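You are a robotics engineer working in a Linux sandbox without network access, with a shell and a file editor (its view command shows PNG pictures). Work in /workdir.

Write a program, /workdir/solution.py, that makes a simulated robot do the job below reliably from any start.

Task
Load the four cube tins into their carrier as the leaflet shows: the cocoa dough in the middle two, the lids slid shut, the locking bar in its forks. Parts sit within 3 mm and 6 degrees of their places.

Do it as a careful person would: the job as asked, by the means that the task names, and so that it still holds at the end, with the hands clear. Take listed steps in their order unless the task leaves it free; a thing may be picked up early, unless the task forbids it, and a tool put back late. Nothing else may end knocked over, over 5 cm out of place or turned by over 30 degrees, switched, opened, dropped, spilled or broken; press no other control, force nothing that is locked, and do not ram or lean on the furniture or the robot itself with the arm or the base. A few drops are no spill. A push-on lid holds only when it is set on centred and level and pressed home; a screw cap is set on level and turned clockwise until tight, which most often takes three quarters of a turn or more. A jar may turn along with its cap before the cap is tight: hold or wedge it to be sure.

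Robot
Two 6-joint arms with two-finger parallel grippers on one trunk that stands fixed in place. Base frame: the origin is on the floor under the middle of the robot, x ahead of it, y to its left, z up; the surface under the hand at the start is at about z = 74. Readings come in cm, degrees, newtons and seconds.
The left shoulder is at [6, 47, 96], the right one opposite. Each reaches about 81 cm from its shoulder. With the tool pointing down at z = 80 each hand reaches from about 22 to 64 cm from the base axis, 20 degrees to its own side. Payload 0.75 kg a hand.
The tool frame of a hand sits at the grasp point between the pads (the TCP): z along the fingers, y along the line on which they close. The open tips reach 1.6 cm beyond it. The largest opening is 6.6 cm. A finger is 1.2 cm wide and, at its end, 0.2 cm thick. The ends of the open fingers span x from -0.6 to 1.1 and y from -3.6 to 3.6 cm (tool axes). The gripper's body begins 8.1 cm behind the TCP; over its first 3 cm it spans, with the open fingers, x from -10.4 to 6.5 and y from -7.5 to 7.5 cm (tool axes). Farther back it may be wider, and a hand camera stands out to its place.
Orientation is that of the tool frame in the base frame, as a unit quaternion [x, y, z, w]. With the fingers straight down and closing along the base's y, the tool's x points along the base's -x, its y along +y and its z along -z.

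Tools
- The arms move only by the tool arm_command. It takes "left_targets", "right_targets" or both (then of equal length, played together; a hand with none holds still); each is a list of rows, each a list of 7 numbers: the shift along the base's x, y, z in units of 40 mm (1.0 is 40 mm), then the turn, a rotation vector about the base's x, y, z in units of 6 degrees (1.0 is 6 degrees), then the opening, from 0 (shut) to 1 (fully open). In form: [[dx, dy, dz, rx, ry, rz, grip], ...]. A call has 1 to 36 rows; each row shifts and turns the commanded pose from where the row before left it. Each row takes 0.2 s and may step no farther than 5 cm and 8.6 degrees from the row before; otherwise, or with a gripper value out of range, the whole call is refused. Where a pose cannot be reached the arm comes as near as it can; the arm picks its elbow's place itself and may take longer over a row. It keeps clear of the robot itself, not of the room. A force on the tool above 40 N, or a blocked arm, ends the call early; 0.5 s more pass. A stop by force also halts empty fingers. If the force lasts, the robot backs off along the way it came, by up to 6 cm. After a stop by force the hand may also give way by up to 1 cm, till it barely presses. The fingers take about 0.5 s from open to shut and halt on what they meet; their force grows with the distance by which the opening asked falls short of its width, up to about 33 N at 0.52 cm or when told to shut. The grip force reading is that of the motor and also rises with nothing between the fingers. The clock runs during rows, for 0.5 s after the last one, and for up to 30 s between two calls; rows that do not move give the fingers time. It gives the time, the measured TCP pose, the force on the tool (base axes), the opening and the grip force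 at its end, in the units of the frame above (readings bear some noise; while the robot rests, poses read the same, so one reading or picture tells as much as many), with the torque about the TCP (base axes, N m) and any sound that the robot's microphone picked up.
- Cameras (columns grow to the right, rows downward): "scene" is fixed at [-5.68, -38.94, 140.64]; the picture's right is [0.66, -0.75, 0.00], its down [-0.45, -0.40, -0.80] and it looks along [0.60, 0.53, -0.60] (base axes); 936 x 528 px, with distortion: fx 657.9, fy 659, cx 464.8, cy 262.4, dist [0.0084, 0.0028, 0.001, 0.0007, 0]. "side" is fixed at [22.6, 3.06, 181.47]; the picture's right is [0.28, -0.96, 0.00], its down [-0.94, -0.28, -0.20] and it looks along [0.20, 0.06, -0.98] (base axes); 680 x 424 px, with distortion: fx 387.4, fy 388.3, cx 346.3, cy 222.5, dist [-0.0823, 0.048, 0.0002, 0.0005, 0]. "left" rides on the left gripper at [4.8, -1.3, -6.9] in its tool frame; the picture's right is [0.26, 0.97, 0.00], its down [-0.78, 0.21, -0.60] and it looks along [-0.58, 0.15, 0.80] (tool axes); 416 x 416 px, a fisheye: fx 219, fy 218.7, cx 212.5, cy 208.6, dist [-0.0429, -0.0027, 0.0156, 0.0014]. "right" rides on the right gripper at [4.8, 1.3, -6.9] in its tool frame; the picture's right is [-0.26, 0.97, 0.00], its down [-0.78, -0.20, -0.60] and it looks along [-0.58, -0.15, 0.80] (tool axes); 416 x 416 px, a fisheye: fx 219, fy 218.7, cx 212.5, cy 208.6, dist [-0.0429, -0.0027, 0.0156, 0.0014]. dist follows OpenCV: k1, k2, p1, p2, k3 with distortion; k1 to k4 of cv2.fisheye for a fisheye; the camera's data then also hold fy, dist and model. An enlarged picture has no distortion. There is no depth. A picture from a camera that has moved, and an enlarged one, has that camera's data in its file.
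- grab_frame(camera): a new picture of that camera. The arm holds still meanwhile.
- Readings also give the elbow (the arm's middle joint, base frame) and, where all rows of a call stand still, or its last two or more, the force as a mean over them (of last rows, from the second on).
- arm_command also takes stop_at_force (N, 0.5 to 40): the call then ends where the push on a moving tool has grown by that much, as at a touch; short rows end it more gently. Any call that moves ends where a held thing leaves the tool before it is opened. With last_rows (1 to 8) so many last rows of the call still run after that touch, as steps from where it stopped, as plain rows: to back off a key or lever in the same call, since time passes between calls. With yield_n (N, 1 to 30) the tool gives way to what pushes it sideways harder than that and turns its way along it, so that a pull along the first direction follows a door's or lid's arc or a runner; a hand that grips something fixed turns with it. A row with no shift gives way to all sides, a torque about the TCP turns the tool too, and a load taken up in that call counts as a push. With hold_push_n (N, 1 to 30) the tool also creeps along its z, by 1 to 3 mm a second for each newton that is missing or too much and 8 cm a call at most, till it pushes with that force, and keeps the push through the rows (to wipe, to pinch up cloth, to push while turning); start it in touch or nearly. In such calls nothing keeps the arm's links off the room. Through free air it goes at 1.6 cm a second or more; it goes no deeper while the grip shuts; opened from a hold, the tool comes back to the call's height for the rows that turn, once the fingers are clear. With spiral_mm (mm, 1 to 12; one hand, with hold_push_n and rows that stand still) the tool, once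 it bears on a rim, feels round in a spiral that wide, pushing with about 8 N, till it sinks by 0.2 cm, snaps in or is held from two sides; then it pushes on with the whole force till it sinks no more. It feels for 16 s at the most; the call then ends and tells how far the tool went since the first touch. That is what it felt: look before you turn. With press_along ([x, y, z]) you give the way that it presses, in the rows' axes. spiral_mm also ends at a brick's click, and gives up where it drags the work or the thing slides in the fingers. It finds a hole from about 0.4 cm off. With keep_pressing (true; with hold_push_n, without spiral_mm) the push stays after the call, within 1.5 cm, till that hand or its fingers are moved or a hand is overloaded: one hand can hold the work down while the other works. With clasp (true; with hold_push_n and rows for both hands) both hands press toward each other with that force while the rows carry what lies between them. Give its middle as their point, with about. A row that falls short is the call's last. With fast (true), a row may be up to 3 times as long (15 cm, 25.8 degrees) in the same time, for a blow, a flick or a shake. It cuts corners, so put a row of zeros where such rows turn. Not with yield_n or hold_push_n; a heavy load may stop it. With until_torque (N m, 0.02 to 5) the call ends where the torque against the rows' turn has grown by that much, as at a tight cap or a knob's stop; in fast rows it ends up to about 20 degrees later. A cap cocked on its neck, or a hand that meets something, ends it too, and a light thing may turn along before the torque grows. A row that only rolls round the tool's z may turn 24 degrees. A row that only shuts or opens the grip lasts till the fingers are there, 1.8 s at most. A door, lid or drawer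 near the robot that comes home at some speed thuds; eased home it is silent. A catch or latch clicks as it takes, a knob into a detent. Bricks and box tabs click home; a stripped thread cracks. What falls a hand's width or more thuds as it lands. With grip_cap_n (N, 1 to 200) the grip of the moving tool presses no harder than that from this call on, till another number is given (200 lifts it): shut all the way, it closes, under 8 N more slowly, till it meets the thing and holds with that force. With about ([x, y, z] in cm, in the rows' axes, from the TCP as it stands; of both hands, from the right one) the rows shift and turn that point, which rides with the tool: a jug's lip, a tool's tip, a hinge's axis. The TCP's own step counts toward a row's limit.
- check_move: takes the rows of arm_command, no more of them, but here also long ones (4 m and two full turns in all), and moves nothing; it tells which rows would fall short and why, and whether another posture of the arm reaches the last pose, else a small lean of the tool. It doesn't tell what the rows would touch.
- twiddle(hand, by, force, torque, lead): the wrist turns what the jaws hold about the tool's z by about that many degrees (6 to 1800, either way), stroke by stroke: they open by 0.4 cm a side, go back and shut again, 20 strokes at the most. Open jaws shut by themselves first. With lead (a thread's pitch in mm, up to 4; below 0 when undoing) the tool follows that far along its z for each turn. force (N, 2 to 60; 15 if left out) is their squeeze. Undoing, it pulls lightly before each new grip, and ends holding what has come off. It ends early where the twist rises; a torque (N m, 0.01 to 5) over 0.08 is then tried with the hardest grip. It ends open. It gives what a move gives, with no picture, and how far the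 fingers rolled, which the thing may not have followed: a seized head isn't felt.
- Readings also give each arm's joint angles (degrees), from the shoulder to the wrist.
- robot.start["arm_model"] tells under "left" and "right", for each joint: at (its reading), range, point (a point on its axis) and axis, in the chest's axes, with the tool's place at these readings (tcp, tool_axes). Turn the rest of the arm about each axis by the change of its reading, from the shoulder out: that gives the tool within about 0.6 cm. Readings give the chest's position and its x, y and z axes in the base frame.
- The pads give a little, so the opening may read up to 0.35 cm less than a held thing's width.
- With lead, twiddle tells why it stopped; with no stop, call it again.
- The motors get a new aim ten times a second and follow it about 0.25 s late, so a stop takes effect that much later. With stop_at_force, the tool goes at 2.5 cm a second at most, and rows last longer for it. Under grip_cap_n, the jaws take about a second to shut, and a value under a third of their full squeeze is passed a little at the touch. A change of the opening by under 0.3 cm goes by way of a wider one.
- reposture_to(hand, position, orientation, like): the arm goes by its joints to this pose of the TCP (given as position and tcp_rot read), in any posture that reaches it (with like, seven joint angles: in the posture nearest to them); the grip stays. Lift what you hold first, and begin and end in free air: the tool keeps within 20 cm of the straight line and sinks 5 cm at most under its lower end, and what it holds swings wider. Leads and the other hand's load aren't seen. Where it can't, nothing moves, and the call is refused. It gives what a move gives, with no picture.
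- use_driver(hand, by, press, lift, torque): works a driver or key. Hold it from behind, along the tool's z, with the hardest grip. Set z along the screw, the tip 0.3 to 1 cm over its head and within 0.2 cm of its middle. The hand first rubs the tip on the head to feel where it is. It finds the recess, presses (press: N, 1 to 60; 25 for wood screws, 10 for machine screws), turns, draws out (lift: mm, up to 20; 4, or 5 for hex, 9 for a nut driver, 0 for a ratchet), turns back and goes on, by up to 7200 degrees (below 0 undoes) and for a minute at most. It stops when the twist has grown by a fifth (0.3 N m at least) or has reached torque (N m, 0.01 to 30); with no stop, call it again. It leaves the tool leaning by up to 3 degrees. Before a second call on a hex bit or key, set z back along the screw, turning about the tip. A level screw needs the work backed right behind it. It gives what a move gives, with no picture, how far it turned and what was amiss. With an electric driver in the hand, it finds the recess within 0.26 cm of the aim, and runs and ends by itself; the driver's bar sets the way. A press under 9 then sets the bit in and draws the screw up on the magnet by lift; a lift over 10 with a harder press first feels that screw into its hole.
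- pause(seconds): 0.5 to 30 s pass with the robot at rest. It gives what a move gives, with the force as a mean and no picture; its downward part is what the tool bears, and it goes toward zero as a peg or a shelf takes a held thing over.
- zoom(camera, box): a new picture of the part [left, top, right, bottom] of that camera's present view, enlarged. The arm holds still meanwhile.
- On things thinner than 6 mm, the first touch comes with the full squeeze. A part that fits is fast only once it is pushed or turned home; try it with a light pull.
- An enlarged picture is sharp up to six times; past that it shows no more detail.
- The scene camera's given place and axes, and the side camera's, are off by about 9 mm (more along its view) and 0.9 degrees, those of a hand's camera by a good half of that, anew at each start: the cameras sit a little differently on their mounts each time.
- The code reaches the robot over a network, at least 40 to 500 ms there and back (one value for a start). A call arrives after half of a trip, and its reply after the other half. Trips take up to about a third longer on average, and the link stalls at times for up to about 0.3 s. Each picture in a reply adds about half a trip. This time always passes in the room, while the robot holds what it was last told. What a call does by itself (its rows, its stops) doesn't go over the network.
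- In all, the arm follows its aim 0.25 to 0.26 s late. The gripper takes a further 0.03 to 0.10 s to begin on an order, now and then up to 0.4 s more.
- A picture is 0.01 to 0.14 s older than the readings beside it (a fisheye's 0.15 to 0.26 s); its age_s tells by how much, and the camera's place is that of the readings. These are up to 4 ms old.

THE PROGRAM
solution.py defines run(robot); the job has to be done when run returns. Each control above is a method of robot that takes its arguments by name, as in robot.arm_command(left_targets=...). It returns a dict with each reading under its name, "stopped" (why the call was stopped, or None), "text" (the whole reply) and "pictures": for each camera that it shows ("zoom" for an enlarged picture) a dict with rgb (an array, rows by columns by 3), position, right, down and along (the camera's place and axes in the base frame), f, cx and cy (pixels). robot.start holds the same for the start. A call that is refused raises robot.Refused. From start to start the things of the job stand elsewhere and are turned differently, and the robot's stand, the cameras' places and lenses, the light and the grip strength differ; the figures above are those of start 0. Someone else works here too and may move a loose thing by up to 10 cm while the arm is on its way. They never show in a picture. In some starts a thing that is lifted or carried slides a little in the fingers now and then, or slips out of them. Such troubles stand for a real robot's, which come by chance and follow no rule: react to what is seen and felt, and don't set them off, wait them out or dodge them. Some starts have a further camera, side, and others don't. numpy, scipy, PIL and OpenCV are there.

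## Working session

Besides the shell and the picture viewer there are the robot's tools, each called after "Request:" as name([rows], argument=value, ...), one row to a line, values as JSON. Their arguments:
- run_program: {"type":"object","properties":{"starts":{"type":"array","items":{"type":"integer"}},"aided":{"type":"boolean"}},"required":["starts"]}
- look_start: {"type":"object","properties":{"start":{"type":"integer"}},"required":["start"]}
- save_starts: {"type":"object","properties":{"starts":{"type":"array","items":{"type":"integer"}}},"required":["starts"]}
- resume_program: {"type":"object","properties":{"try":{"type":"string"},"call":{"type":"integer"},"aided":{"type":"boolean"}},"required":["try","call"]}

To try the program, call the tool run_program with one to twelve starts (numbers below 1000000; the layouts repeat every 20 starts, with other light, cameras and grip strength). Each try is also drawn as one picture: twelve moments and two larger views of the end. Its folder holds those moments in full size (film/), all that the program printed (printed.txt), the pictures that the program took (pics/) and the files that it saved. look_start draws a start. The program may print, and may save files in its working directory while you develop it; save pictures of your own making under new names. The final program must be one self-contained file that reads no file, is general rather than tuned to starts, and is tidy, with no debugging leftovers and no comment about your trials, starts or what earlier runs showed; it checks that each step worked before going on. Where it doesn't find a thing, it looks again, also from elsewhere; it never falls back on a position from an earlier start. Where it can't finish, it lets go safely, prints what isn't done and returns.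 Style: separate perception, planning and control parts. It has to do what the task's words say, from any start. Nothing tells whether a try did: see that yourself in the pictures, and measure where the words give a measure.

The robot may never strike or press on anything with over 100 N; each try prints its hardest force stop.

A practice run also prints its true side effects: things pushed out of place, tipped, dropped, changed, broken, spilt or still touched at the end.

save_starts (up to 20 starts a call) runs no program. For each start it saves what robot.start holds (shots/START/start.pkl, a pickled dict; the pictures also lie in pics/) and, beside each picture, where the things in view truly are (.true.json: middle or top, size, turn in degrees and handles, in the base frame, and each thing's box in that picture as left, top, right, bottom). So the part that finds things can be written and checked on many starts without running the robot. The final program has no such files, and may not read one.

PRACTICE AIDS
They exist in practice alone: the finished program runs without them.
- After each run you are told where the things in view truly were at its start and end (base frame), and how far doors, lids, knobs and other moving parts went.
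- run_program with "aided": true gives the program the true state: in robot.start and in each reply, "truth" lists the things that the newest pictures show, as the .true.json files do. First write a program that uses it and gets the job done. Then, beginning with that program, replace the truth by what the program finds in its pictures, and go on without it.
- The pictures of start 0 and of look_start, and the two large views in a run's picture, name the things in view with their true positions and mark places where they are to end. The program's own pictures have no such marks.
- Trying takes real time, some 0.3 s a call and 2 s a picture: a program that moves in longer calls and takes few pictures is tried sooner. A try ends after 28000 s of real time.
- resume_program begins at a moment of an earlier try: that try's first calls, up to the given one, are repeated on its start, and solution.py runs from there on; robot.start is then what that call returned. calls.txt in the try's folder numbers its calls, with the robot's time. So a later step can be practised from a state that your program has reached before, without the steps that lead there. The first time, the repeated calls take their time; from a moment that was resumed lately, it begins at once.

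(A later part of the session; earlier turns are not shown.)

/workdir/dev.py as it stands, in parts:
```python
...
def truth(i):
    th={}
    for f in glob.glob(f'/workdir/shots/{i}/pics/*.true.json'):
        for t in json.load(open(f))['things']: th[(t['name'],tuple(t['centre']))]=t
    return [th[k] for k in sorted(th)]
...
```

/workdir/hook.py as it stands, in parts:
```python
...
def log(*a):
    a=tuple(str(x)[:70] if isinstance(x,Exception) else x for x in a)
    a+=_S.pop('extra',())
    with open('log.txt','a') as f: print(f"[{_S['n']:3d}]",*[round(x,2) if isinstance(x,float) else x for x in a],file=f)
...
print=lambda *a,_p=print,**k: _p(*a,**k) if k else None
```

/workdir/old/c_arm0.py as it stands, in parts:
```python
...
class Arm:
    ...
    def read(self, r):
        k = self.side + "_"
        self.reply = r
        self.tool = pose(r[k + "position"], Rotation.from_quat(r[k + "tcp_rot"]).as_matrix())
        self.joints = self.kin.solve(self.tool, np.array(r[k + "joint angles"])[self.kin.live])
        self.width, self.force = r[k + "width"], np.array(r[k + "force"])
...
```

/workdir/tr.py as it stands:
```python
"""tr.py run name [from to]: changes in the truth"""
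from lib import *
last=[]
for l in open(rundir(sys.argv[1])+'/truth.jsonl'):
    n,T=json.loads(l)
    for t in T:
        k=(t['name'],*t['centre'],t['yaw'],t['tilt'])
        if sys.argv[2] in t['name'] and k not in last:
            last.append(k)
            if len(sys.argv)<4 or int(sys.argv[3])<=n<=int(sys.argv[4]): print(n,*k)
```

Request:
run_program(starts=[46,59,60,61,62,63,64,65,66,67,68,70], aided=true)

```text
start 46: the program ran to its end; ended at 1095 s after 561 calls; force stops 0; side effects: none; picture: runs/049_start46/film.png
truly, at the start (base frame, cm): tin carrier middle [61.1, 16.8, 77.2], turned -93.0 degrees; cube tin middle [35.4, 30.6, 76.7], turned -89.0 degrees; frozen plain dough roll middle [46.4, 25.4, 76.4], turned -96.0 degrees; sliding lid middle [41.1, -6.2, 75.4], turned -95.0 degrees; cube tin middle [48.5, 42.4, 76.7], turned -93.0 degrees; frozen cocoa dough roll middle [45.0, 11.5, 76.4], turned -26.0 degrees; sliding lid middle [39.5, -15.6, 75.4], turned -101.0 degrees; cube tin middle [61.3, 39.1, 76.7], turned -92.0 degrees; frozen cocoa dough roll middle [44.3, 4.5, 76.4], turned 44.0 degrees; sliding lid middle [52.7, -6.9, 75.4], turned -94.0 degrees; cube tin middle [64.1, 54.3, 76.7], turned -76.0 degrees; frozen plain dough roll middle [45.7, 18.4, 76.4], turned 114.0 degrees; sliding lid middle [66.4, -17.2, 75.4], turned -105.0 degrees; locking bar middle [69.5, 14.4, 74.8], turned -87.0 degrees; valve cage middle [46.5, -28.5, 75.5], turned -90.0 degrees; feed cup middle [25.0, 89.0, 76.5], turned -90.0 degrees
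truly, at the end (base frame, cm): tin carrier middle [59.7, 17.2, 77.2], turned -97.0 degrees; cube tin middle [58.9, 5.8, 77.1], turned -97.0 degrees; frozen plain dough roll middle [59.0, 5.8, 76.7], turned -147.0 degrees; sliding lid middle [58.8, 5.8, 80.5], turned -97.0 degrees; cube tin middle [59.8, 13.3, 77.1], turned -97.0 degrees; frozen cocoa dough roll middle [59.9, 13.4, 76.7], turned -58.0 degrees; sliding lid middle [59.7, 13.3, 80.5], turned -97.0 degrees; cube tin middle [61.6, 28.5, 77.1], turned 173.0 degrees; frozen cocoa dough roll middle [60.7, 21.0, 76.7], turned 12.0 degrees; sliding lid middle [60.6, 20.9, 80.5], turned -96.0 degrees; cube tin middle [60.7, 20.9, 77.1], turned -97.0 degrees; frozen plain dough roll middle [61.7, 28.5, 76.7], turned 82.0 degrees; sliding lid middle [61.5, 28.4, 80.5], turned -97.0 degrees; locking bar middle [56.5, 17.7, 79.2], turned -97.0 degrees; valve cage middle [46.5, -28.5, 75.5], turned -90.0 degrees; filling spout middle [45.9, -40.7, 76.7], turned -90.0 degrees

start 59: the program ran to its end; ended at 1143 s after 653 calls; force stops 0; side effects: none; picture: runs/049_start59/film.png
truly, at the start (base frame, cm): tin carrier middle [61.1, 16.7, 77.2], turned -91.0 degrees; cube tin middle [45.2, 38.5, 76.7], turned -78.0 degrees; frozen plain dough roll middle [46.0, 27.7, 76.4], turned -79.0 degrees; sliding lid middle [42.7, -4.5, 75.4], turned -104.0 degrees; cube tin middle [35.3, 38.6, 76.7], turned -71.0 degrees; frozen cocoa dough roll middle [48.7, 13.9, 76.4], turned -9.0 degrees; sliding lid middle [46.4, -16.5, 75.4], turned -100.0 degrees; cube tin middle [58.3, 39.1, 76.7], turned -87.0 degrees; frozen cocoa dough roll middle [50.0, 7.0, 76.4], turned 61.0 degrees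; sliding lid middle [58.2, -6.2, 75.4], turned -92.0 degrees; cube tin middle [56.7, 51.5, 76.7], turned -81.0 degrees; frozen plain dough roll middle [47.3, 20.8, 76.4], turned 131.0 degrees; sliding lid middle [61.6, -17.4, 75.4], turned -97.0 degrees; locking bar middle [69.7, 14.4, 74.8], turned -93.0 degrees; dough tray middle [48.0, 17.4, 74.4], turned -79.0 degrees; valve cage middle [46.5, -28.5, 75.5], turned -90.0 degrees
truly, at the end (base frame, cm): tin carrier middle [60.3, 17.1, 77.2], turned -90.0 degrees; cube tin middle [60.9, 13.2, 77.1], turned -90.0 degrees; frozen plain dough roll middle [61.0, 5.6, 76.7], turned -81.0 degrees; sliding lid middle [60.8, 5.6, 80.5], turned -90.0 degrees; cube tin middle [60.9, 5.6, 77.1], turned 0.0 degrees; frozen cocoa dough roll middle [61.0, 13.4, 76.7], turned -33.0 degrees; sliding lid middle [60.7, 20.9, 80.5], turned -91.0 degrees; cube tin middle [60.9, 28.4, 77.1], turned 180.0 degrees; frozen cocoa dough roll middle [60.9, 20.8, 76.7], turned 34.0 degrees; sliding lid middle [60.8, 13.2, 80.5], turned -90.0 degrees; cube tin middle [60.9, 20.9, 77.1], turned -91.0 degrees; frozen plain dough roll middle [60.9, 28.3, 76.7], turned 106.0 degrees; sliding lid middle [60.8, 28.4, 80.5], turned -90.0 degrees; locking bar middle [57.1, 17.2, 79.2], turned -90.0 degrees; valve cage middle [46.5, -28.5, 75.5], turned -90.0 degrees; filling spout middle [45.9, -40.7, 76.7], turned -90.0 degrees

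start 60: the program ran to its end; ended at 1282 s after 644 calls; force stops 0; side effects: none; picture: runs/049_start60/film.png
truly, at the start (base frame, cm): tin carrier middle [60.7, 17.5, 77.2], turned -86.0 degrees; cube tin middle [43.7, 40.1, 76.7], turned -114.0 degrees; frozen plain dough roll middle [47.2, 25.8, 76.4], turned -85.0 degrees; sliding lid middle [42.2, -5.7, 75.4], turned -110.0 degrees; cube tin middle [47.6, 48.8, 76.7], turned -84.0 degrees; frozen cocoa dough roll middle [48.5, 11.8, 76.4], turned -15.0 degrees; sliding lid middle [40.8, -15.8, 75.4], turned -113.0 degrees; cube tin middle [54.4, 40.8, 76.7], turned -92.0 degrees; frozen cocoa dough roll middle [49.1, 4.8, 76.4], turned 55.0 degrees; sliding lid middle [64.9, -8.4, 75.4], turned -103.0 degrees; cube tin middle [57.4, 54.0, 76.7], turned -98.0 degrees; frozen plain dough roll middle [47.9, 18.8, 76.4], turned 125.0 degrees; sliding lid middle [53.2, -9.7, 75.4], turned -67.0 degrees; locking bar middle [68.6, 20.2, 74.8], turned -88.0 degrees; dough tray middle [48.2, 15.3, 74.4], turned -85.0 degrees; valve cage middle [46.5, -28.5, 75.5], turned -90.0 degrees
truly, at the end (base frame, cm): tin carrier middle [57.7, 19.2, 77.2], turned -86.0 degrees; cube tin middle [58.6, 15.4, 77.1], turned -86.0 degrees; frozen plain dough roll middle [59.2, 7.9, 76.7], turned -107.0 degrees; sliding lid middle [59.1, 7.9, 80.5], turned -86.0 degrees; cube tin middle [58.1, 23.0, 77.1], turned -86.0 degrees; frozen cocoa dough roll middle [58.6, 15.5, 76.7], turned -35.0 degrees; sliding lid middle [58.5, 15.4, 80.5], turned -86.0 degrees; cube tin middle [57.5, 30.6, 77.1], turned -86.0 degrees; sliding lid middle [57.4, 30.5, 80.5], turned -86.0 degrees; cube tin middle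 [59.2, 7.9, 77.1], turned -86.0 degrees; frozen plain dough roll middle [57.5, 30.6, 76.7], turned 104.0 degrees; sliding lid middle [57.7, 23.0, 80.5], turned -86.0 degrees; locking bar middle [54.5, 19.0, 79.2], turned -86.0 degrees; valve cage middle [46.5, -28.5, 75.5], turned -90.0 degrees; filling spout middle [45.9, -40.7, 76.7], turned -90.0 degrees; valve ball middle [48.5, -36.1, 75.5], turned -90.0 degrees

start 61: the program ran to its end; ended at 1006 s after 535 calls; force stops 0; side effects: none; picture: runs/049_start61/film.png
truly, at the start (base frame, cm): tin carrier middle [58.7, 17.0, 77.2], turned -93.0 degrees; cube tin middle [40.3, 35.2, 76.7], turned -90.0 degrees; frozen plain dough roll middle [42.8, 25.5, 76.4], turned -90.0 degrees; sliding lid middle [42.9, -5.4, 75.4], turned -99.0 degrees; cube tin middle [34.2, 43.2, 76.7], turned -86.0 degrees; frozen cocoa dough roll middle [42.7, 11.5, 76.4], turned -20.0 degrees; sliding lid middle [33.4, -7.4, 75.4], turned -86.0 degrees; cube tin middle [59.3, 39.2, 76.7], turned -90.0 degrees; frozen cocoa dough roll middle [42.7, 4.5, 76.4], turned 50.0 degrees; sliding lid middle [54.0, -6.4, 75.4], turned -81.0 degrees; cube tin middle [47.9, 43.5, 76.7], turned -99.0 degrees; frozen plain dough roll middle [42.8, 18.5, 76.4], turned 120.0 degrees; sliding lid middle [65.7, -15.7, 75.4], turned -87.0 degrees; locking bar middle [69.1, 15.1, 74.8], turned -85.0 degrees; dough tray middle [42.8, 15.0, 74.4], turned -90.0 degrees; valve cage middle [46.5, -28.5, 75.5], turned -90.0 degrees
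truly, at the end (base frame, cm): tin carrier middle [59.1, 16.9, 77.2], turned -93.0 degrees; cube tin middle [59.9, 20.6, 77.1], turned -93.0 degrees; frozen plain dough roll middle [59.0, 5.5, 76.7], turned -139.0 degrees; sliding lid middle [59.3, 13.0, 80.5], turned -93.0 degrees; cube tin middle [59.5, 13.0, 77.1], turned -93.0 degrees; frozen cocoa dough roll middle [59.5, 12.9, 76.7], turned -49.0 degrees; sliding lid middle [59.0, 5.4, 80.5], turned -93.0 degrees; cube tin middle [59.1, 5.4, 77.1], turned -93.0 degrees; frozen cocoa dough roll middle [59.8, 20.6, 76.7], turned 22.0 degrees; sliding lid middle [59.7, 20.7, 80.5], turned -92.0 degrees; cube tin middle [60.2, 28.2, 77.1], turned -93.0 degrees; frozen plain dough roll middle [60.3, 28.1, 76.7], turned 92.0 degrees; sliding lid middle [60.1, 28.2, 80.5], turned -93.0 degrees; locking bar middle [55.9, 17.2, 79.2], turned -93.0 degrees; valve cage middle [46.5, -28.5, 75.5], turned -90.0 degrees; filling spout middle [45.9, -40.7, 76.7], turned -90.0 degrees

start 62: the program ran to its end; ended at 1061 s after 550 calls; force stops 0; side effects: none; picture: runs/049_start62/film.png
truly, at the start (base frame, cm): tin carrier middle [57.6, 17.1, 77.2], turned -98.0 degrees; cube tin middle [43.0, 39.6, 76.7], turned -119.0 degrees; frozen plain dough roll middle [44.8, 29.1, 76.4], turned -97.0 degrees; sliding lid middle [42.1, -1.3, 75.4], turned -93.0 degrees; cube tin middle [39.8, 50.1, 76.7], turned -54.0 degrees; frozen cocoa dough roll middle [43.1, 15.2, 76.4], turned -27.0 degrees; sliding lid middle [38.9, -16.7, 75.4], turned -88.0 degrees; cube tin middle [65.0, 45.0, 76.7], turned -110.0 degrees; frozen cocoa dough roll middle [42.2, 8.3, 76.4], turned 43.0 degrees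; sliding lid middle [54.0, -6.7, 75.4], turned -98.0 degrees; cube tin middle [56.2, 44.0, 76.7], turned -88.0 degrees; frozen plain dough roll middle [43.9, 22.1, 76.4], turned 113.0 degrees; sliding lid middle [65.7, -14.7, 75.4], turned -112.0 degrees; locking bar middle [71.0, 22.9, 74.8], turned -95.0 degrees; dough tray middle [43.5, 18.7, 74.4], turned -97.0 degrees; valve cage middle [46.5, -28.5, 75.5], turned -90.0 degrees
truly, at the end (base frame, cm): tin carrier middle [57.9, 17.0, 77.2], turned -98.0 degrees; cube tin middle [58.0, 13.1, 77.1], turned -98.0 degrees; frozen plain dough roll middle [57.0, 5.7, 76.7], turned -130.0 degrees; sliding lid middle [56.8, 5.6, 80.5], turned -98.0 degrees; cube tin middle [56.9, 5.6, 77.1], turned -98.0 degrees; frozen cocoa dough roll middle [57.9, 13.2, 76.7], turned -59.0 degrees; sliding lid middle [58.8, 20.7, 80.5], turned -98.0 degrees; cube tin middle [60.1, 28.2, 77.1], turned -98.0 degrees; frozen cocoa dough roll middle [59.0, 20.5, 76.7], turned 9.0 degrees; sliding lid middle [57.8, 13.0, 80.5], turned -98.0 degrees; cube tin middle [59.0, 20.6, 77.1], turned -98.0 degrees; frozen plain dough roll middle [60.0, 28.3, 76.7], turned 81.0 degrees; sliding lid middle [60.0, 28.1, 80.5], turned -98.0 degrees; locking bar middle [54.7, 17.5, 79.2], turned -98.0 degrees; valve cage middle [46.5, -28.5, 75.5], turned -90.0 degrees; filling spout middle [45.9, -40.7, 76.7], turned -90.0 degrees

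start 63: the program ran to its end; ended at 1267 s after 624 calls; force stops 0; side effects: none; picture: runs/049_start63/film.png
truly, at the start (base frame, cm): tin carrier middle [60.0, 17.8, 77.2], turned -92.0 degrees; cube tin middle [42.3, 39.4, 76.7], turned -87.0 degrees; frozen plain dough roll middle [44.5, 29.6, 76.4], turned -91.0 degrees; sliding lid middle [46.5, -6.0, 75.4], turned -94.0 degrees; cube tin middle [42.9, 52.2, 76.7], turned -97.0 degrees; frozen cocoa dough roll middle [44.3, 15.6, 76.4], turned -21.0 degrees; sliding lid middle [41.6, -16.0, 75.4], turned -57.0 degrees; cube tin middle [65.0, 44.5, 76.7], turned -75.0 degrees; frozen cocoa dough roll middle [44.2, 8.6, 76.4], turned 49.0 degrees; sliding lid middle [59.7, -6.0, 75.4], turned -120.0 degrees; cube tin middle [62.3, 54.0, 76.7], turned -90.0 degrees; frozen plain dough roll middle [44.4, 22.6, 76.4], turned 119.0 degrees; sliding lid middle [55.6, -17.4, 75.4], turned -112.0 degrees; locking bar middle [68.2, 19.8, 74.8], turned -87.0 degrees; dough tray middle [44.3, 19.1, 74.4], turned -91.0 degrees; valve cage middle [46.5, -28.5, 75.5], turned -90.0 degrees
truly, at the end (base frame, cm): tin carrier middle [59.2, 18.3, 77.2], turned -92.0 degrees; cube tin middle [59.7, 14.5, 77.1], turned -92.0 degrees; frozen plain dough roll middle [59.5, 6.8, 76.7], turned -93.0 degrees; sliding lid middle [59.3, 7.0, 80.5], turned -93.0 degrees; cube tin middle [60.0, 22.1, 77.1], turned -92.0 degrees; frozen cocoa dough roll middle [59.6, 14.5, 76.7], turned -48.0 degrees; sliding lid middle [59.6, 14.5, 80.5], turned -92.0 degrees; cube tin middle [60.2, 29.7, 77.1], turned -92.0 degrees; frozen cocoa dough roll middle [60.0, 22.2, 76.7], turned 23.0 degrees; sliding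 lid middle [59.8, 22.0, 80.5], turned -91.0 degrees; cube tin middle [59.4, 6.9, 77.1], turned -93.0 degrees; frozen plain dough roll middle [60.2, 29.7, 76.7], turned 92.0 degrees; sliding lid middle [60.1, 29.6, 80.5], turned -92.0 degrees; locking bar middle [56.1, 18.5, 79.2], turned -92.0 degrees; valve cage middle [46.5, -28.5, 75.5], turned -90.0 degrees; filling spout middle [45.9, -40.7, 76.7], turned -90.0 degrees

start 64: the program ran to its end; ended at 1230 s after 607 calls; force stops 0; side effects: none; picture: runs/049_start64/film.png
truly, at the start (base frame, cm): tin carrier middle [62.6, 16.8, 77.2], turned -89.0 degrees; cube tin middle [41.7, 39.1, 76.7], turned -106.0 degrees; frozen plain dough roll middle [49.0, 27.9, 76.4], turned -110.0 degrees; sliding lid middle [45.8, -5.2, 75.4], turned -119.0 degrees; cube tin middle [40.5, 50.9, 76.7], turned -123.0 degrees; frozen cocoa dough roll middle [44.3, 14.7, 76.4], turned -40.0 degrees; sliding lid middle [46.4, -16.0, 75.4], turned -68.0 degrees; cube tin middle [50.6, 39.2, 76.7], turned -88.0 degrees; frozen cocoa dough roll middle [41.9, 8.1, 76.4], turned 30.0 degrees; sliding lid middle [58.0, -5.7, 75.4], turned -94.0 degrees; cube tin middle [64.7, 48.3, 76.7], turned -54.0 degrees; frozen plain dough roll middle [46.6, 21.3, 76.4], turned 100.0 degrees; sliding lid middle [62.8, -16.8, 75.4], turned -113.0 degrees; locking bar middle [69.8, 24.3, 74.8], turned -88.0 degrees; dough tray middle [45.4, 18.0, 74.4], turned -110.0 degrees; valve cage middle [46.5, -28.5, 75.5], turned -90.0 degrees
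truly, at the end (base frame, cm): tin carrier middle [60.1, 18.3, 77.2], turned -97.0 degrees; cube tin middle [60.2, 14.4, 77.1], turned -97.0 degrees; frozen plain dough roll middle [59.1, 6.9, 76.7], turned -141.0 degrees; sliding lid middle [59.1, 6.8, 80.5], turned -97.0 degrees; cube tin middle [59.2, 6.9, 77.1], turned -97.0 degrees; frozen cocoa dough roll middle [60.2, 14.5, 76.7], turned -74.0 degrees; sliding lid middle [61.0, 22.1, 80.5], turned -97.0 degrees; cube tin middle [61.2, 22.0, 77.1], turned -97.0 degrees; frozen cocoa dough roll middle [61.1, 22.2, 76.7], turned -3.0 degrees; sliding lid middle [60.0, 14.4, 80.5], turned -97.0 degrees; cube tin middle [62.1, 29.6, 77.1], turned -97.0 degrees; frozen plain dough roll middle [61.9, 29.7, 76.7], turned 66.0 degrees; sliding lid middle [62.0, 29.6, 80.5], turned -97.0 degrees; locking bar middle [56.9, 18.7, 79.2], turned -97.0 degrees; valve cage middle [46.5, -28.5, 75.5], turned -90.0 degrees; filling spout middle [45.9, -40.7, 76.7], turned -90.0 degrees

start 65: the program ran to its end; ended at 1840 s after 1003 calls; force stops 0; side effects: none; picture: runs/049_start65/film.png
truly, at the start (base frame, cm): tin carrier middle [59.2, 16.5, 77.2], turned -88.0 degrees; cube tin middle [41.3, 41.2, 76.7], turned -85.0 degrees; frozen plain dough roll middle [45.9, 31.0, 76.4], turned -95.0 degrees; sliding lid middle [44.7, -1.8, 75.4], turned -110.0 degrees; cube tin middle [41.8, 50.7, 76.7], turned -101.0 degrees; frozen cocoa dough roll middle [44.7, 17.0, 76.4], turned -25.0 degrees; sliding lid middle [42.9, -13.9, 75.4], turned -69.0 degrees; cube tin middle [57.2, 40.7, 76.7], turned -74.0 degrees; frozen cocoa dough roll middle [44.1, 10.1, 76.4], turned 45.0 degrees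; sliding lid middle [55.8, -6.4, 75.4], turned -91.0 degrees; cube tin middle [60.5, 51.6, 76.7], turned -115.0 degrees; frozen plain dough roll middle [45.3, 24.0, 76.4], turned 115.0 degrees; sliding lid middle [55.3, -16.6, 75.4], turned -59.0 degrees; locking bar middle [67.8, 12.0, 74.8], turned -90.0 degrees; valve cage middle [46.5, -28.5, 75.5], turned -90.0 degrees; dough tray middle [45.0, 20.5, 74.4], turned -95.0 degrees
truly, at the end (base frame, cm): tin carrier middle [58.2, 17.2, 77.2], turned -94.0 degrees; cube tin middle [59.1, 20.8, 77.1], turned -94.0 degrees; frozen plain dough roll middle [57.8, 5.7, 76.7], turned -99.0 degrees; sliding lid middle [57.7, 5.7, 80.5], turned -94.0 degrees; cube tin middle [58.4, 13.3, 77.1], turned -94.0 degrees; frozen cocoa dough roll middle [58.6, 13.3, 76.7], turned -57.0 degrees; sliding lid middle [58.3, 13.2, 80.5], turned -94.0 degrees; cube tin middle [57.8, 5.7, 77.1], turned -94.0 degrees; sliding lid middle [58.9, 20.9, 80.5], turned -93.0 degrees; cube tin middle [59.6, 28.4, 77.1], turned -94.0 degrees; frozen plain dough roll middle [59.7, 28.5, 76.7], turned 89.0 degrees; sliding lid middle [59.5, 28.4, 80.5], turned -94.0 degrees; locking bar middle [55.0, 17.5, 79.2], turned -94.0 degrees; valve cage middle [46.5, -28.5, 75.5], turned -90.0 degrees; filling spout middle [45.9, -40.7, 76.7], turned -90.0 degrees; valve ball middle [48.5, -36.1, 75.5], turned -90.0 degrees

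start 66: the program ran to its end; ended at 1378 s after 640 calls; force stops 0; side effects: none; picture: runs/049_start66/film.png
truly, at the start (base frame, cm): tin carrier middle [61.1, 16.9, 77.2], turned -93.0 degrees; cube tin middle [35.3, 30.6, 76.7], turned -89.0 degrees; frozen plain dough roll middle [46.3, 25.4, 76.4], turned -96.0 degrees; sliding lid middle [41.1, -6.2, 75.4], turned -95.0 degrees; cube tin middle [48.5, 42.4, 76.7], turned -93.0 degrees; frozen cocoa dough roll middle [45.0, 11.5, 76.4], turned -26.0 degrees; sliding lid middle [39.5, -15.6, 75.4], turned -101.0 degrees; cube tin middle [61.3, 39.1, 76.7], turned -92.0 degrees; frozen cocoa dough roll middle [44.3, 4.5, 76.4], turned 44.0 degrees; sliding lid middle [52.8, -6.8, 75.4], turned -94.0 degrees; cube tin middle [64.0, 54.3, 76.7], turned -76.0 degrees; frozen plain dough roll middle [45.6, 18.4, 76.4], turned 114.0 degrees; sliding lid middle [66.4, -17.1, 75.4], turned -105.0 degrees; locking bar middle [69.5, 14.4, 74.8], turned -87.0 degrees; dough tray middle [45.3, 15.0, 74.4], turned -96.0 degrees; valve cage middle [46.5, -28.5, 75.5], turned -90.0 degrees
truly, at the end (base frame, cm): tin carrier middle [59.7, 17.5, 77.2], turned -97.0 degrees; cube tin middle [58.9, 6.0, 77.1], turned -97.0 degrees; frozen plain dough roll middle [58.8, 5.9, 76.7], turned -124.0 degrees; sliding lid middle [58.8, 6.0, 80.5], turned -97.0 degrees; cube tin middle [59.8, 13.6, 77.1], turned -97.0 degrees; frozen cocoa dough roll middle [59.8, 13.6, 76.7], turned -60.0 degrees; sliding lid middle [59.7, 13.5, 80.5], turned -97.0 degrees; cube tin middle [61.7, 28.8, 77.1], turned 173.0 degrees; frozen cocoa dough roll middle [60.7, 21.2, 76.7], turned 12.0 degrees; sliding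 lid middle [60.6, 21.2, 80.5], turned -97.0 degrees; cube tin middle [60.8, 21.1, 77.1], turned -97.0 degrees; frozen plain dough roll middle [61.8, 28.9, 76.7], turned 83.0 degrees; sliding lid middle [61.6, 28.8, 80.5], turned -97.0 degrees; locking bar middle [56.6, 17.9, 79.2], turned -97.0 degrees; valve cage middle [46.5, -28.5, 75.5], turned -90.0 degrees; filling spout middle [45.9, -40.7, 76.7], turned -90.0 degrees

start 67: the program ran to its end; ended at 1674 s after 921 calls; force stops 0; side effects: none; picture: runs/049_start67/film.png
truly, at the start (base frame, cm): tin carrier middle [62.2, 17.7, 77.2], turned -89.0 degrees; cube tin middle [48.3, 39.2, 76.7], turned -101.0 degrees; frozen plain dough roll middle [40.2, 30.0, 76.4], turned -92.0 degrees; sliding lid middle [50.5, 3.6, 75.4], turned -106.0 degrees; cube tin middle [38.6, 41.0, 76.7], turned -61.0 degrees; frozen cocoa dough roll middle [39.8, 16.0, 76.4], turned -22.0 degrees; sliding lid middle [46.6, -20.6, 75.4], turned -95.0 degrees; cube tin middle [59.8, 39.6, 76.7], turned -90.0 degrees; frozen cocoa dough roll middle [39.5, 9.0, 76.4], turned 48.0 degrees; sliding lid middle [47.9, -7.1, 75.4], turned -102.0 degrees; cube tin middle [60.0, 50.0, 76.7], turned -116.0 degrees; frozen plain dough roll middle [40.0, 23.0, 76.4], turned 118.0 degrees; sliding lid middle [63.6, -13.4, 75.4], turned -103.0 degrees; locking bar middle [70.5, 17.0, 74.8], turned -90.0 degrees; dough tray middle [39.9, 19.5, 74.4], turned -92.0 degrees; valve cage middle [46.5, -28.5, 75.5], turned -90.0 degrees
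truly, at the end (base frame, cm): tin carrier middle [59.6, 12.7, 77.2], turned -93.0 degrees; cube tin middle [60.4, 16.4, 77.1], turned -93.0 degrees; frozen plain dough roll middle [59.8, 1.2, 76.7], turned -69.0 degrees; sliding lid middle [59.8, 8.8, 80.5], turned -93.0 degrees; cube tin middle [59.6, 1.2, 77.1], turned -3.0 degrees; sliding lid middle [60.2, 16.4, 80.5], turned -91.0 degrees; cube tin middle [60.0, 8.8, 77.1], turned -93.0 degrees; frozen cocoa dough roll middle [60.3, 16.4, 76.7], turned 16.0 degrees; sliding lid middle [59.4, 1.2, 80.5], turned -93.0 degrees; cube tin middle [60.8, 24.0, 77.1], turned -93.0 degrees; frozen plain dough roll middle [60.9, 23.9, 76.7], turned 90.0 degrees; sliding lid middle [60.6, 23.9, 80.5], turned -93.0 degrees; locking bar middle [56.4, 12.9, 79.2], turned -93.0 degrees; valve cage middle [46.5, -28.5, 75.5], turned -90.0 degrees; filling spout middle [45.9, -40.7, 76.7], turned -90.0 degrees; valve ball middle [48.5, -36.1, 75.5], turned -90.0 degrees

start 68: the program ran to its end; ended at 1443 s after 789 calls; force stops 0; side effects: none; picture: runs/049_start68/film.png
truly, at the start (base frame, cm): tin carrier middle [62.1, 16.4, 77.2], turned -89.0 degrees; cube tin middle [44.4, 40.4, 76.7], turned -82.0 degrees; frozen plain dough roll middle [44.8, 26.6, 76.4], turned -105.0 degrees; sliding lid middle [41.7, -5.4, 75.4], turned -98.0 degrees; cube tin middle [40.2, 51.0, 76.7], turned -118.0 degrees; frozen cocoa dough roll middle [41.2, 13.1, 76.4], turned -35.0 degrees; sliding lid middle [38.3, -15.2, 75.4], turned -66.0 degrees; cube tin middle [59.0, 40.8, 76.7], turned -73.0 degrees; frozen cocoa dough roll middle [39.5, 6.3, 76.4], turned 35.0 degrees; sliding lid middle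 [66.1, -9.6, 75.4], turned -75.0 degrees; cube tin middle [56.1, 50.0, 76.7], turned -108.0 degrees; frozen plain dough roll middle [43.0, 19.8, 76.4], turned 105.0 degrees; sliding lid middle [57.3, -10.3, 75.4], turned -89.0 degrees; locking bar middle [69.3, 13.2, 74.8], turned -89.0 degrees; dough tray middle [42.1, 16.5, 74.4], turned -105.0 degrees; valve cage middle [46.5, -28.5, 75.5], turned -90.0 degrees
truly, at the end (base frame, cm): tin carrier middle [56.4, 16.2, 77.2], turned -93.0 degrees; cube tin middle [56.8, 12.3, 77.1], turned -93.0 degrees; frozen plain dough roll middle [56.4, 4.8, 76.7], turned -127.0 degrees; sliding lid middle [56.3, 4.7, 80.5], turned -93.0 degrees; cube tin middle [56.5, 4.7, 77.1], turned -93.0 degrees; frozen cocoa dough roll middle [57.0, 12.3, 76.7], turned -65.0 degrees; sliding lid middle [56.7, 12.3, 80.5], turned -93.0 degrees; cube tin middle [57.6, 27.5, 77.1], turned -93.0 degrees; frozen cocoa dough roll middle [57.1, 20.0, 76.7], turned 6.0 degrees; sliding lid middle [57.5, 27.5, 80.5], turned -93.0 degrees; cube tin middle [57.2, 19.9, 77.1], turned -93.0 degrees; frozen plain dough roll middle [57.6, 27.5, 76.7], turned 77.0 degrees; sliding lid middle [57.1, 20.0, 80.5], turned -92.0 degrees; locking bar middle [53.2, 16.4, 79.2], turned -93.0 degrees; valve cage middle [46.5, -28.5, 75.5], turned -90.0 degrees; filling spout middle [45.9, -40.7, 76.7], turned -90.0 degrees

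start 70: the program ran to its end; ended at 1344 s after 663 calls; force stops 0; side effects: none; picture: runs/049_start70/film.png
truly, at the start (base frame, cm): tin carrier middle [60.3, 17.3, 77.2], turned -83.0 degrees; cube tin middle [39.6, 37.8, 76.7], turned -88.0 degrees; frozen plain dough roll middle [43.3, 27.7, 76.4], turned -104.0 degrees; sliding lid middle [48.4, -5.6, 75.4], turned -89.0 degrees; cube tin middle [48.2, 38.6, 76.7], turned -85.0 degrees; frozen cocoa dough roll middle [40.0, 14.1, 76.4], turned -34.0 degrees; sliding lid middle [46.6, -17.0, 75.4], turned -117.0 degrees; cube tin middle [63.4, 40.8, 76.7], turned -103.0 degrees; frozen cocoa dough roll middle [38.4, 7.3, 76.4], turned 36.0 degrees; sliding lid middle [56.7, -5.6, 75.4], turned -91.0 degrees; cube tin middle [69.7, 49.7, 76.7], turned -100.0 degrees; frozen plain dough roll middle [41.7, 20.9, 76.4], turned 106.0 degrees; sliding lid middle [57.6, -14.7, 75.4], turned -74.0 degrees; locking bar middle [70.3, 15.2, 74.8], turned -90.0 degrees; valve cage middle [46.5, -28.5, 75.5], turned -90.0 degrees; dough tray middle [40.8, 17.5, 74.4], turned -104.0 degrees
truly, at the end (base frame, cm): tin carrier middle [57.9, 18.2, 77.2], turned -90.0 degrees; cube tin middle [58.5, 14.3, 77.1], turned -90.0 degrees; frozen plain dough roll middle [58.2, 6.8, 76.7], turned -105.0 degrees; sliding lid middle [58.2, 6.7, 80.5], turned -90.0 degrees; cube tin middle [58.4, 6.8, 77.1], turned -90.0 degrees; frozen cocoa dough roll middle [58.5, 14.3, 76.7], turned -59.0 degrees; sliding lid middle [58.4, 21.9, 80.5], turned -89.0 degrees; cube tin middle [58.6, 21.9, 77.1], turned -90.0 degrees; frozen cocoa dough roll middle [58.6, 22.0, 76.7], turned 12.0 degrees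; sliding lid middle [58.4, 14.3, 80.5], turned -90.0 degrees; cube tin middle [58.6, 29.6, 77.1], turned -90.0 degrees; frozen plain dough roll middle [58.6, 29.7, 76.7], turned 81.0 degrees; sliding lid middle [58.4, 29.6, 80.5], turned -90.0 degrees; locking bar middle [54.7, 18.3, 79.2], turned -90.0 degrees; valve cage middle [46.5, -28.5, 75.5], turned -90.0 degrees; filling spout middle [45.9, -40.7, 76.7], turned -90.0 degrees
```

```bash
cd /workdir; ./sb 049 | cut -c1-1200
```

```text
start46 561 lock12: == end 13 0 1095.3 1841
start59 653 lock12: == end 13 0 1143.3 1908
start60 364 relay_lid9: lid is not where it was | 644 lock12: == end 13 0 1282.0 2048
start61 535 lock12: == end 13 0 1005.6 1799
start62 550 lock12: == end 13 0 1061.1 1878
start63 624 lock12: == end 13 0 1267.2 1979
start64 134 tin1: tin is not where it was | 607 lock12: == end 13 0 1230.4 1934
start65 143 tin1: tin is not where it was | 261 roll4: plain roll has turned too far in fingers | 644 close_tin8: stopped in row 9 (left hand): held thing left tool; comman | 650 start_afresh8: lid slipped out of fingers | 797 relay_lid10: lid is not where it was | 1003 lock12: == end 13 0 1839.9 2553
start66 478 relay_lid11: lid is not where it was | 640 lock12: == end 13 0 1377.9 2113
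start67 921 lock12: == end 13 0 1674.3 2372
start68 27 draw_carrier0: carrier is not where it was | 789 lock12: == end 13 0 1442.6 2178
start70 663 lock12: == end 13 0 1344.0 2004
```

```bash
cd /workdir && cat > fin <<'E'
#!/usr/bin/env python3
"""fin prefix: true final offsets of lids and rolls from their tins (last picture showing both)"""
import sys,glob,json,numpy as np,re
for d in sorted(glob.glob('/workdir/runs/'+sys.argv[1]+'*')):
    if '== end 13' not in open(d+'/log.txt').read(): continue
    last={}
    for l in open(d+'/truth.jsonl'):
        n,T=json.loads(l); C=[t for t in T if t['name']=='tin carrier']
        if not C: continue
        a=np.radians(C[0]['yaw']+90); R=np.array([[np.cos(a),np.sin(a)],[-np.sin(a),np.cos(a)]])
        for t in T:
            p=R@(np.array(t['centre'][:2])-C[0]['centre'][:2]); k=int(round(p[1]/7.6+1.5)); key=t['name'].split()[-1]
            if key=='bar': last['bar',0]=p-[-3.13,0]
            elif key in('tin','lid','roll') and abs(p[0]-.5)<1.5 and 0<=k<4: last.setdefault((key,k),[]).append(p-[.5,7.6*(k-1.5)])
    m=lambda key,k: np.mean(last[key,k][-6:],0)
    conf=[re.sub(' +',' ',l.split('[')[2]).split()[0] for l in open(d+'/log.txt') if 'CONFIRM lid' in l]
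    print(d[14:],'lid dx',*['%.2f'%(m('lid',k)-m('tin',k))[0] for k in range(4)],'| seen',*conf,'| roll',*['%.2f'%np.linalg.norm(m('roll',k)-m('tin',k)) for k in range(4)],'| tin %.2f'%max(np.linalg.norm(m('tin',k)) for k in range(4)),'bar %.2f'%np.linalg.norm(last['bar',0]))
E
chmod +x fin; ./fin 048; ./fin 049
```

```text
048_start34 lid dx -0.11 -0.10 -0.09 -0.10 | seen 0.02 -0.01 0.07 0.07 | roll 0.12 0.10 0.10 0.10 | tin 0.15 bar 0.13
048_start45 lid dx -0.09 -0.09 -0.16 -0.09 | seen 0.10 0.09 0.09 0.11 | roll 0.10 0.14 0.07 0.00 | tin 0.16 bar 0.14
048_start46 lid dx -0.20 -0.19 -0.10 -0.08 | seen 0.05 0.04 0.02 0.07 | roll 0.07 0.78 0.71 0.20 | tin 1.40 bar 0.10
048_start49 lid dx -0.10 -0.19 -0.20 -0.10 | seen 0.05 0.10 -0.05 0.15 | roll 0.00 0.10 0.22 0.14 | tin 0.17 bar 0.11
048_start51 lid dx -0.14 -0.10 -0.10 -0.10 | seen 0.06 0.12 0.06 0.12 | roll 0.09 0.00 0.03 0.08 | tin 0.14 bar 0.07
048_start52 lid dx -0.20 -0.09 -0.17 -0.11 | seen 0.07 0.08 0.07 0.06 | roll 0.12 0.00 0.10 0.14 | tin 0.21 bar 0.08
048_start53 lid dx -0.10 -0.20 -0.10 -0.10 | seen 0.00 0.06 0.08 0.06 0.11 | roll 0.22 0.10 0.10 0.14 | tin 0.21 bar 0.03
048_start54 lid dx -0.10 -0.10 -0.13 -0.09 | seen -0.04 0.07 0.10 0.06 | roll 0.14 0.12 0.19 0.00 | tin 0.18 bar 0.13
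048_start55 lid dx -0.10 -0.10 -0.11 -0.11 | seen 0.07 0.11 0.10 -0.04 0.13 | roll 0.10 0.20 0.14 0.10 | tin 0.14 bar 0.09
048_start56 lid dx -0.10 -0.10 -0.13 -0.13 | seen -0.01 0.04 0.12 0.04 | roll 0.14 0.20 0.05 0.03 | tin 0.14 bar 0.09
048_start57 lid dx -0.20 -0.13 -0.13 -0.09 | seen 0.02 0.11 0.09 0.08 | roll 0.21 0.03 0.13 0.14 | tin 0.15 bar 0.11
048_start58 lid dx -0.10 -0.10 -0.13 -0.10 | seen 0.03 0.09 0.10 0.10 | roll 0.10 0.20 0.03 0.00 | tin 0.15 bar 0.09
049_start46 lid dx -0.09 -0.09 -0.10 -0.16 | seen 0.02 0.08 0.07 0.12 | roll 0.10 0.05 0.10 0.03 | tin 0.15 bar 0.15
049_start59 lid dx -0.10 -0.10 -0.13 -0.10 | seen 0.08 -0.05 0.09 0.11 | roll 0.10 0.22 0.03 0.10 | tin 0.14 bar 0.12
049_start60 lid dx -0.10 -0.10 -0.20 -0.11 | seen 0.11 0.06 0.07 0.08 0.06 | roll 0.09 0.10 0.07 0.00 | tin 0.16 bar 0.08
049_start61 lid dx -0.10 -0.13 -0.20 -0.10 | seen 0.10 0.07 0.04 0.12 | roll 0.14 0.18 0.17 0.11 | tin 0.13 bar 0.16
049_start62 lid dx -0.10 -0.13 -0.13 -0.09 | seen 0.09 0.05 -0.06 0.16 | roll 0.14 0.19 0.10 0.14 | tin 0.15 bar 0.12
049_start63 lid dx -0.10 -0.10 -0.20 -0.10 | seen 0.03 0.06 0.05 0.04 0.10 | roll 0.14 0.10 0.10 0.00 | tin 0.17 bar 0.10
049_start64 lid dx -0.09 -0.20 -0.21 -0.10 | seen 0.10 0.06 0.08 0.07 0.11 | roll 0.10 0.10 0.19 0.22 | tin 0.14 bar 0.10
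049_start65 lid dx -0.10 -0.09 -0.13 -0.10 | seen 0.10 0.08 0.07 0.00 | roll 0.00 0.13 0.11 0.14 | tin 0.14 bar 0.11
049_start66 lid dx -0.16 -0.10 -0.13 -0.11 | seen 0.10 0.05 0.08 0.04 | roll 0.14 0.09 0.11 0.17 | tin 0.12 bar 0.02
049_start67 lid dx -0.13 -0.13 -0.13 -0.13 | seen 0.05 0.02 0.09 -0.01 | roll 0.27 0.07 0.03 0.14 | tin 0.13 bar 0.08
049_start68 lid dx -0.13 -0.10 -0.10 -0.10 | seen 0.06 0.06 0.10 -0.01 | roll 0.11 0.13 0.14 0.07 | tin 0.13 bar 0.08
049_start70 lid dx -0.20 -0.10 -0.17 -0.13 | seen 0.03 0.08 0.14 0.11 | roll 0.13 0.07 0.07 0.12 | tin 0.21 bar 0.12
```

```bash
cd /workdir && python3 - <<'E'
import json
for r,y in (('049_start60',23),('048_start52',21)):
  last=None
  for l in open(f'runs/{r}/truth.jsonl'):
    n,T=json.loads(l)
    x=[(t['name'][-3:],t['centre'],t['tilt']) for t in T if t['name'] in('sliding lid','cube tin') and abs(t['centre'][1]-y)<1 and t['centre'][2]>77 and n>500]
    b=[(t['centre'],t['tilt']) for t in T if 'bar' in t['name']]
    if x!=last and len(x)==2: print(n,x,b); last=x
E
./lg 049_start60 595 650 | cut -c1-130
```

```text
501 [('tin', [57.9, 23.0, 77.1], 0), ('lid', [57.8, 23.0, 80.5], 0)] [([40.8, 18.9, 74.8], 0)]
613 [('tin', [57.9, 23.0, 77.1], 0), ('lid', [57.8, 22.9, 80.6], 1)] [([54.5, 19.0, 80.6], 2)]
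617 [('tin', [57.9, 23.0, 77.1], 0), ('lid', [57.8, 23.0, 80.5], 0)] [([54.5, 18.9, 80.9], 3)]
634 [('tin', [58.1, 23.0, 77.1], 0), ('lid', [57.7, 23.0, 80.5], 0)] [([54.5, 19.0, 79.2], 0)]
566 [('tin', [59.6, 21.1, 77.1], 0), ('lid', [53.5, 21.3, 84.5], 1)] [([34.7, 27.9, 74.3], 90)]
568 [('tin', [59.6, 21.1, 77.1], 0), ('lid', [53.3, 21.3, 81.6], 0)] [([34.7, 27.9, 74.3], 90)]
570 [('tin', [59.6, 21.1, 77.1], 0), ('lid', [53.6, 21.4, 81.3], 0)] [([34.7, 27.9, 74.3], 90)]
572 [('tin', [59.6, 21.1, 77.1], 0), ('lid', [54.4, 21.4, 80.5], 0)] [([34.7, 27.9, 74.3], 90)]
574 [('tin', [59.6, 21.1, 77.1], 0), ('lid', [55.7, 21.3, 80.5], 1)] [([34.7, 27.9, 74.3], 90)]
576 [('tin', [59.6, 21.0, 77.1], 0), ('lid', [58.2, 21.0, 80.6], 1)] [([34.7, 27.9, 74.3], 90)]
578 [('tin', [59.7, 21.0, 77.1], 0), ('lid', [59.6, 20.9, 80.5], 0)] [([34.7, 27.9, 74.3], 90)]
581 [('tin', [59.7, 21.0, 77.1], 0), ('lid', [59.6, 21.0, 80.5], 0)] [([34.7, 27.9, 74.3], 90)]
768 [('tin', [59.7, 21.0, 77.1], 0), ('lid', [59.4, 21.0, 80.5], 0)] [([55.6, 17.5, 79.2], 180)]
049_start60
[595] bar [-.14 .13 1.38] [-1.16 .07 3.15] .76 true [-3.68 .44 6.15] 3
[595] steer [-.05 -.20 1.00] [-.05 -.20 2.60]
[599] bar [-.03 -.10 1.12] [-.02 -.14 2.71] .73 true [-3.00 .09 6.15] 3
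[599] steer [-.05 -.20 1.20] [-.05 -.20 1.20]
[603] bar [.02 .29 .92] [-.08 .26 2.46] .77 true [-3.19 .21 5.85] 2
[603] steer [-.05 -.20 1.00] [-.05 -.20 2.60]
[607] bar [-.16 -.18 1.10] [-.26 -.21 2.49] .77 true [-3.32 -.19 5.95] 2
[611] bar [-.07 -.11 1.41] [.11 -.14 2.69] .73 true [-3.02 -.20 6.25] 3
[611] steer [-.05 -.20 1.20] [-.05 -.20 1.20]
[615] bar [-.03 -.21 1.06] [-.09 -.23 2.08] .78 true [-3.11 -.10 5.75] 2
[615] steer [-.05 -.20 1.00] [-.30 -.20 2.60]
[619] bar [.10 -.09 .97] [-.05 -.13 2.44] .76 true [-3.02 -.20 6.15] 3
[623] bar [-.11 -.15 .81] [-.51 -.20 2.59] .79 true [-3.42 -.18 5.85] 3
[627] bar [.02 -.18 1.12] [-.22 -.22 2.83] .76 true [-3.11 -.10 6.15] 3
[627] steer [-.05 -.20 1.20] [-.30 -.20 1.20]
[631] bar [-.12 -.15 1.27] [-.28 -.15 1.51] .77 true [-3.20 .11 5.65] 2
[632] l grip 1.42 -> 1.43
[636] CONFIRM bar [-.14 .03 .21 -.39 1.28 -.19] true [-.11 -.09 3.40] 0
[640] r grip 6.6 -> 6.56
[644] l grip 6.6 -> 6.6
[644] == end 13 0 1282.0 2048
```

```bash
cd /workdir && ./lg 049_start67 | grep -E '==|CONFIRM.*roll|SETB|STRAY|HOLD|drag' | cut -c1-120 | head -50; python3 tr.py 049_start67 'plain' | awk '$(NF-4)<3' | head -20;  ./lg 049_start65 | grep -E '==|CONFIRM.*roll|SETB|STRAY|HOLD|drag' | cut -c1-120 | sed -n '/load_roll 4/,/close_tin 8/p' | head -50
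```

```text
[0] == start_afresh 0 t 0 real 3
[24] == draw_carrier 0 t 53.8 real 224
[36] == start_afresh 0 t 106.0 real 254
[60] == draw_carrier 0 t 158.4 real 428
[76] == start_afresh 0 t 217.6 real 466
[100] == fetch_bar 0 t 270.0 real 590
[122] == start_afresh 0 t 342.3 real 675
[146] == load_tin 0 t 398.5 real 847
[169] == load_tin 1 t 467.8 real 927
[193] == load_tin 2 t 509.7 real 987
[213] == load_tin 3 t 544.6 real 1043
[237] == load_roll 4 t 585.9 real 1109
[250] HOLD plain roll dtip [.09 -.08 .06] turn [.21 -5.41 -.20] .72
[277] CONFIRM plain roll [-.49 .33 -.00 .00 -.00 -.00] true [-.41 .28 -.40] 0
[302] drag [-.45 .17 -.00 .00 -.00 -.00] true [.00 .00 -.40] 0
[309] drag [-.19 -.04 .00 .00 -.00 -.00] true [.31 -.18 -.40] 0
[313] drag [.10 -.13 .00 .00 .00 -.00] true [.42 -.28 -.40] 0
[315] CONFIRM plain roll [.41 -.22 .00 .00 -.00 -.00] true [.42 -.28 -.40] 0
[341] drag [.26 -.11 .00 .00 -.00 .00] true [.41 -.08 -.40] 1
[348] drag [.16 -.05 -.00 .00 -.00 .00] true [.40 -.08 -.40] 0
[357] drag [.18 -.02 -.00 .00 -.00 .00] true [.31 -.08 -.40] 0
[359] CONFIRM plain roll [.26 -.07 .00 .00 .00 -.00] true [.31 -.08 -.40] 0
[387] drag [.09 .02 -.00 .00 .00 -.00] true [.40 .02 -.40] 0
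[389] CONFIRM plain roll [.29 -.06 .00 .00 .00 -.00] true [.40 .02 -.40] 0
[415] drag [.23 -.01 -.00 .00 .00 .00] true [.41 -.08 -.40] 1
[422] drag [.10 .03 -.01 .01 .00 -.00] true [.30 .02 -.40] 0
[424] CONFIRM plain roll [.26 -.07 -.00 -.00 .00 .00] true [.30 .01 -.40] 0
[452] drag [.05 .07 -.01 .00 .00 .00] true [.30 .02 -.40] 0
[454] CONFIRM plain roll [.23 .01 .00 .00 -.00 -.00] true [.30 .02 -.40] 0
[454] == load_roll 5 t 884.0 real 1526
[482] CONFIRM cocoa roll [-.19 -.04 -.00 -.00 .00 -.00] true [-.09 -.11 -.40] 0
[507] drag [.07 -.24 .00 -.00 .00 -.00] true [.11 -.19 -.40] 0
[509] CONFIRM cocoa roll [.05 -.25 -.00 -.00 -.00 -.00] true [.11 -.19 -.40] 0
[541] drag [.14 -.23 -.00 -.00 -.00 -.00] true [.22 -.29 -.40] 0
[550] drag [.05 -.13 -.00 -.00 -.00 -.00] true [.11 -.09 -.40] 0
[558] drag [.01 -.07 -.00 -.00 -.00 -.00] true [.11 -.09 -.40] 0
[560] CONFIRM cocoa roll [-.02 -.01 -.00 -.00 -.00 .00] true [.00 .00 -.40] 0
[560] == load_roll 6 t 1036.7 real 1694
[592] CONFIRM cocoa roll [.01 -.03 -.00 -.00 .00 -.00] true [.00 -.10 -.40] 0
[592] == load_roll 7 t 1099.4 real 1752
[622] CONFIRM plain roll [-.46 .01 .00 -.00 .00 .00] true [-.40 -.02 -.40] 0
[650] drag [-.20 -.12 .00 .00 .00 .00] true [-.09 -.10 -.40] 0
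[656] drag [-.04 -.15 .00 .00 .00 .00] true [.11 -.20 -.40] 0
[668] drag [.07 -.10 .00 .00 .00 .00] true [.20 -.09 -.40] 0
[670] CONFIRM plain roll [.15 -.09 .00 .00 .00 -.00] true [.21 -.09 -.40] 0
[670] == close_tin 8 t 1216.5 real 1858
[704] == close_tin 9 t 1270.6 real 1914
[738] == relay_lid 10 t 1323.9 real 1963
[758] == close_tin 10 t 1362.1 real 1991
[777] HOLD lid dtip [.00 .02 .05] turn [.45 3.78 -.10] .78
[238] == load_roll 4 t 545.2 real 1142
[255] HOLD plain roll dtip [.04 -.05 -.03] turn [1.55 -.97 -.61] .65
[261] HOLD plain roll dtip [.01 -.02 .01] turn [-1.57 -11.97 .13] .60
[261] SETBACK the plain roll has turned too far in the fingers
[261] == start_afresh 4 t 580.9 real 1194
[298] STRAY plain roll [45.67 31.24 76.51] lean 3 sup .67 true [45.6, 31.1, 76.4] 0
[299] == load_roll 4 t 686.5 real 1336
[333] CONFIRM plain roll [-.04 .00 .00 .00 .00 .00] true [-.01 .10 -.40] 0
[333] == load_roll 5 t 746.1 real 1417
[365] CONFIRM cocoa roll [.10 .24 -.00 -.00 -.00 .00] true [.09 .21 -.40] 0
[401] drag [.22 .00 -.00 -.00 -.00 .00] true [.30 .02 -.40] 0
[410] drag [.20 .01 .00 -.00 -.00 .00] true [.19 .11 -.40] 0
[420] drag [.16 .03 .00 -.00 -.00 .00] true [.09 .11 -.40] 0
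[422] CONFIRM cocoa roll [-.01 .01 -.00 .00 -.00 -.00] true [.09 .11 -.40] 0
[422] == load_roll 6 t 862.0 real 1571
[451] HOLD cocoa roll dtip [.09 -.03 .38] turn [-.62 -6.08 .03] .56
[463] CONFIRM cocoa roll [-.37 .20 .00 .00 .00 -.00] true [-.32 .28 -.40] 0
[488] drag [-.12 .16 -.00 .00 .00 .00] true [-.01 .10 -.40] 0
[494] drag [.03 .11 -.01 -.00 .00 .00] true [.09 .21 -.40] 0
[496] CONFIRM cocoa roll [-.39 .51 .00 .00 .00 -.00] true [.09 .21 -.40] 0
[524] drag None true [.70 -.06 -.40] 0
[526] CONFIRM cocoa roll [.55 -.21 -.00 .01 -.01 .00] true [.70 -.06 -.40] 0
[557] drag [.27 .00 -.01 .00 -.01 .00] true [.40 .02 -.40] 0
[568] drag [.09 .06 -.01 -.00 -.01 .00] true [.20 .01 -.40] 0
[570] CONFIRM cocoa roll [.12 .04 -.00 .00 .00 -.00] true [.09 .11 -.40] 0
[570] == load_roll 7 t 1051.4 real 1751
[587] HOLD plain roll dtip [.14 -.09 -.16] turn [.64 -2.80 .00] .75
[600] CONFIRM plain roll [-.20 .12 .00 -.00 .00 .00] true [-.31 .18 -.40] 0
[624] drag [.11 .06 .00 -.00 .00 -.00] true [.09 .11 -.40] 0
[626] CONFIRM plain roll [.13 .08 .00 .00 .00 .00] true [.09 .11 -.40] 0
[626] == close_tin 8 t 1129.3 real 1822
```

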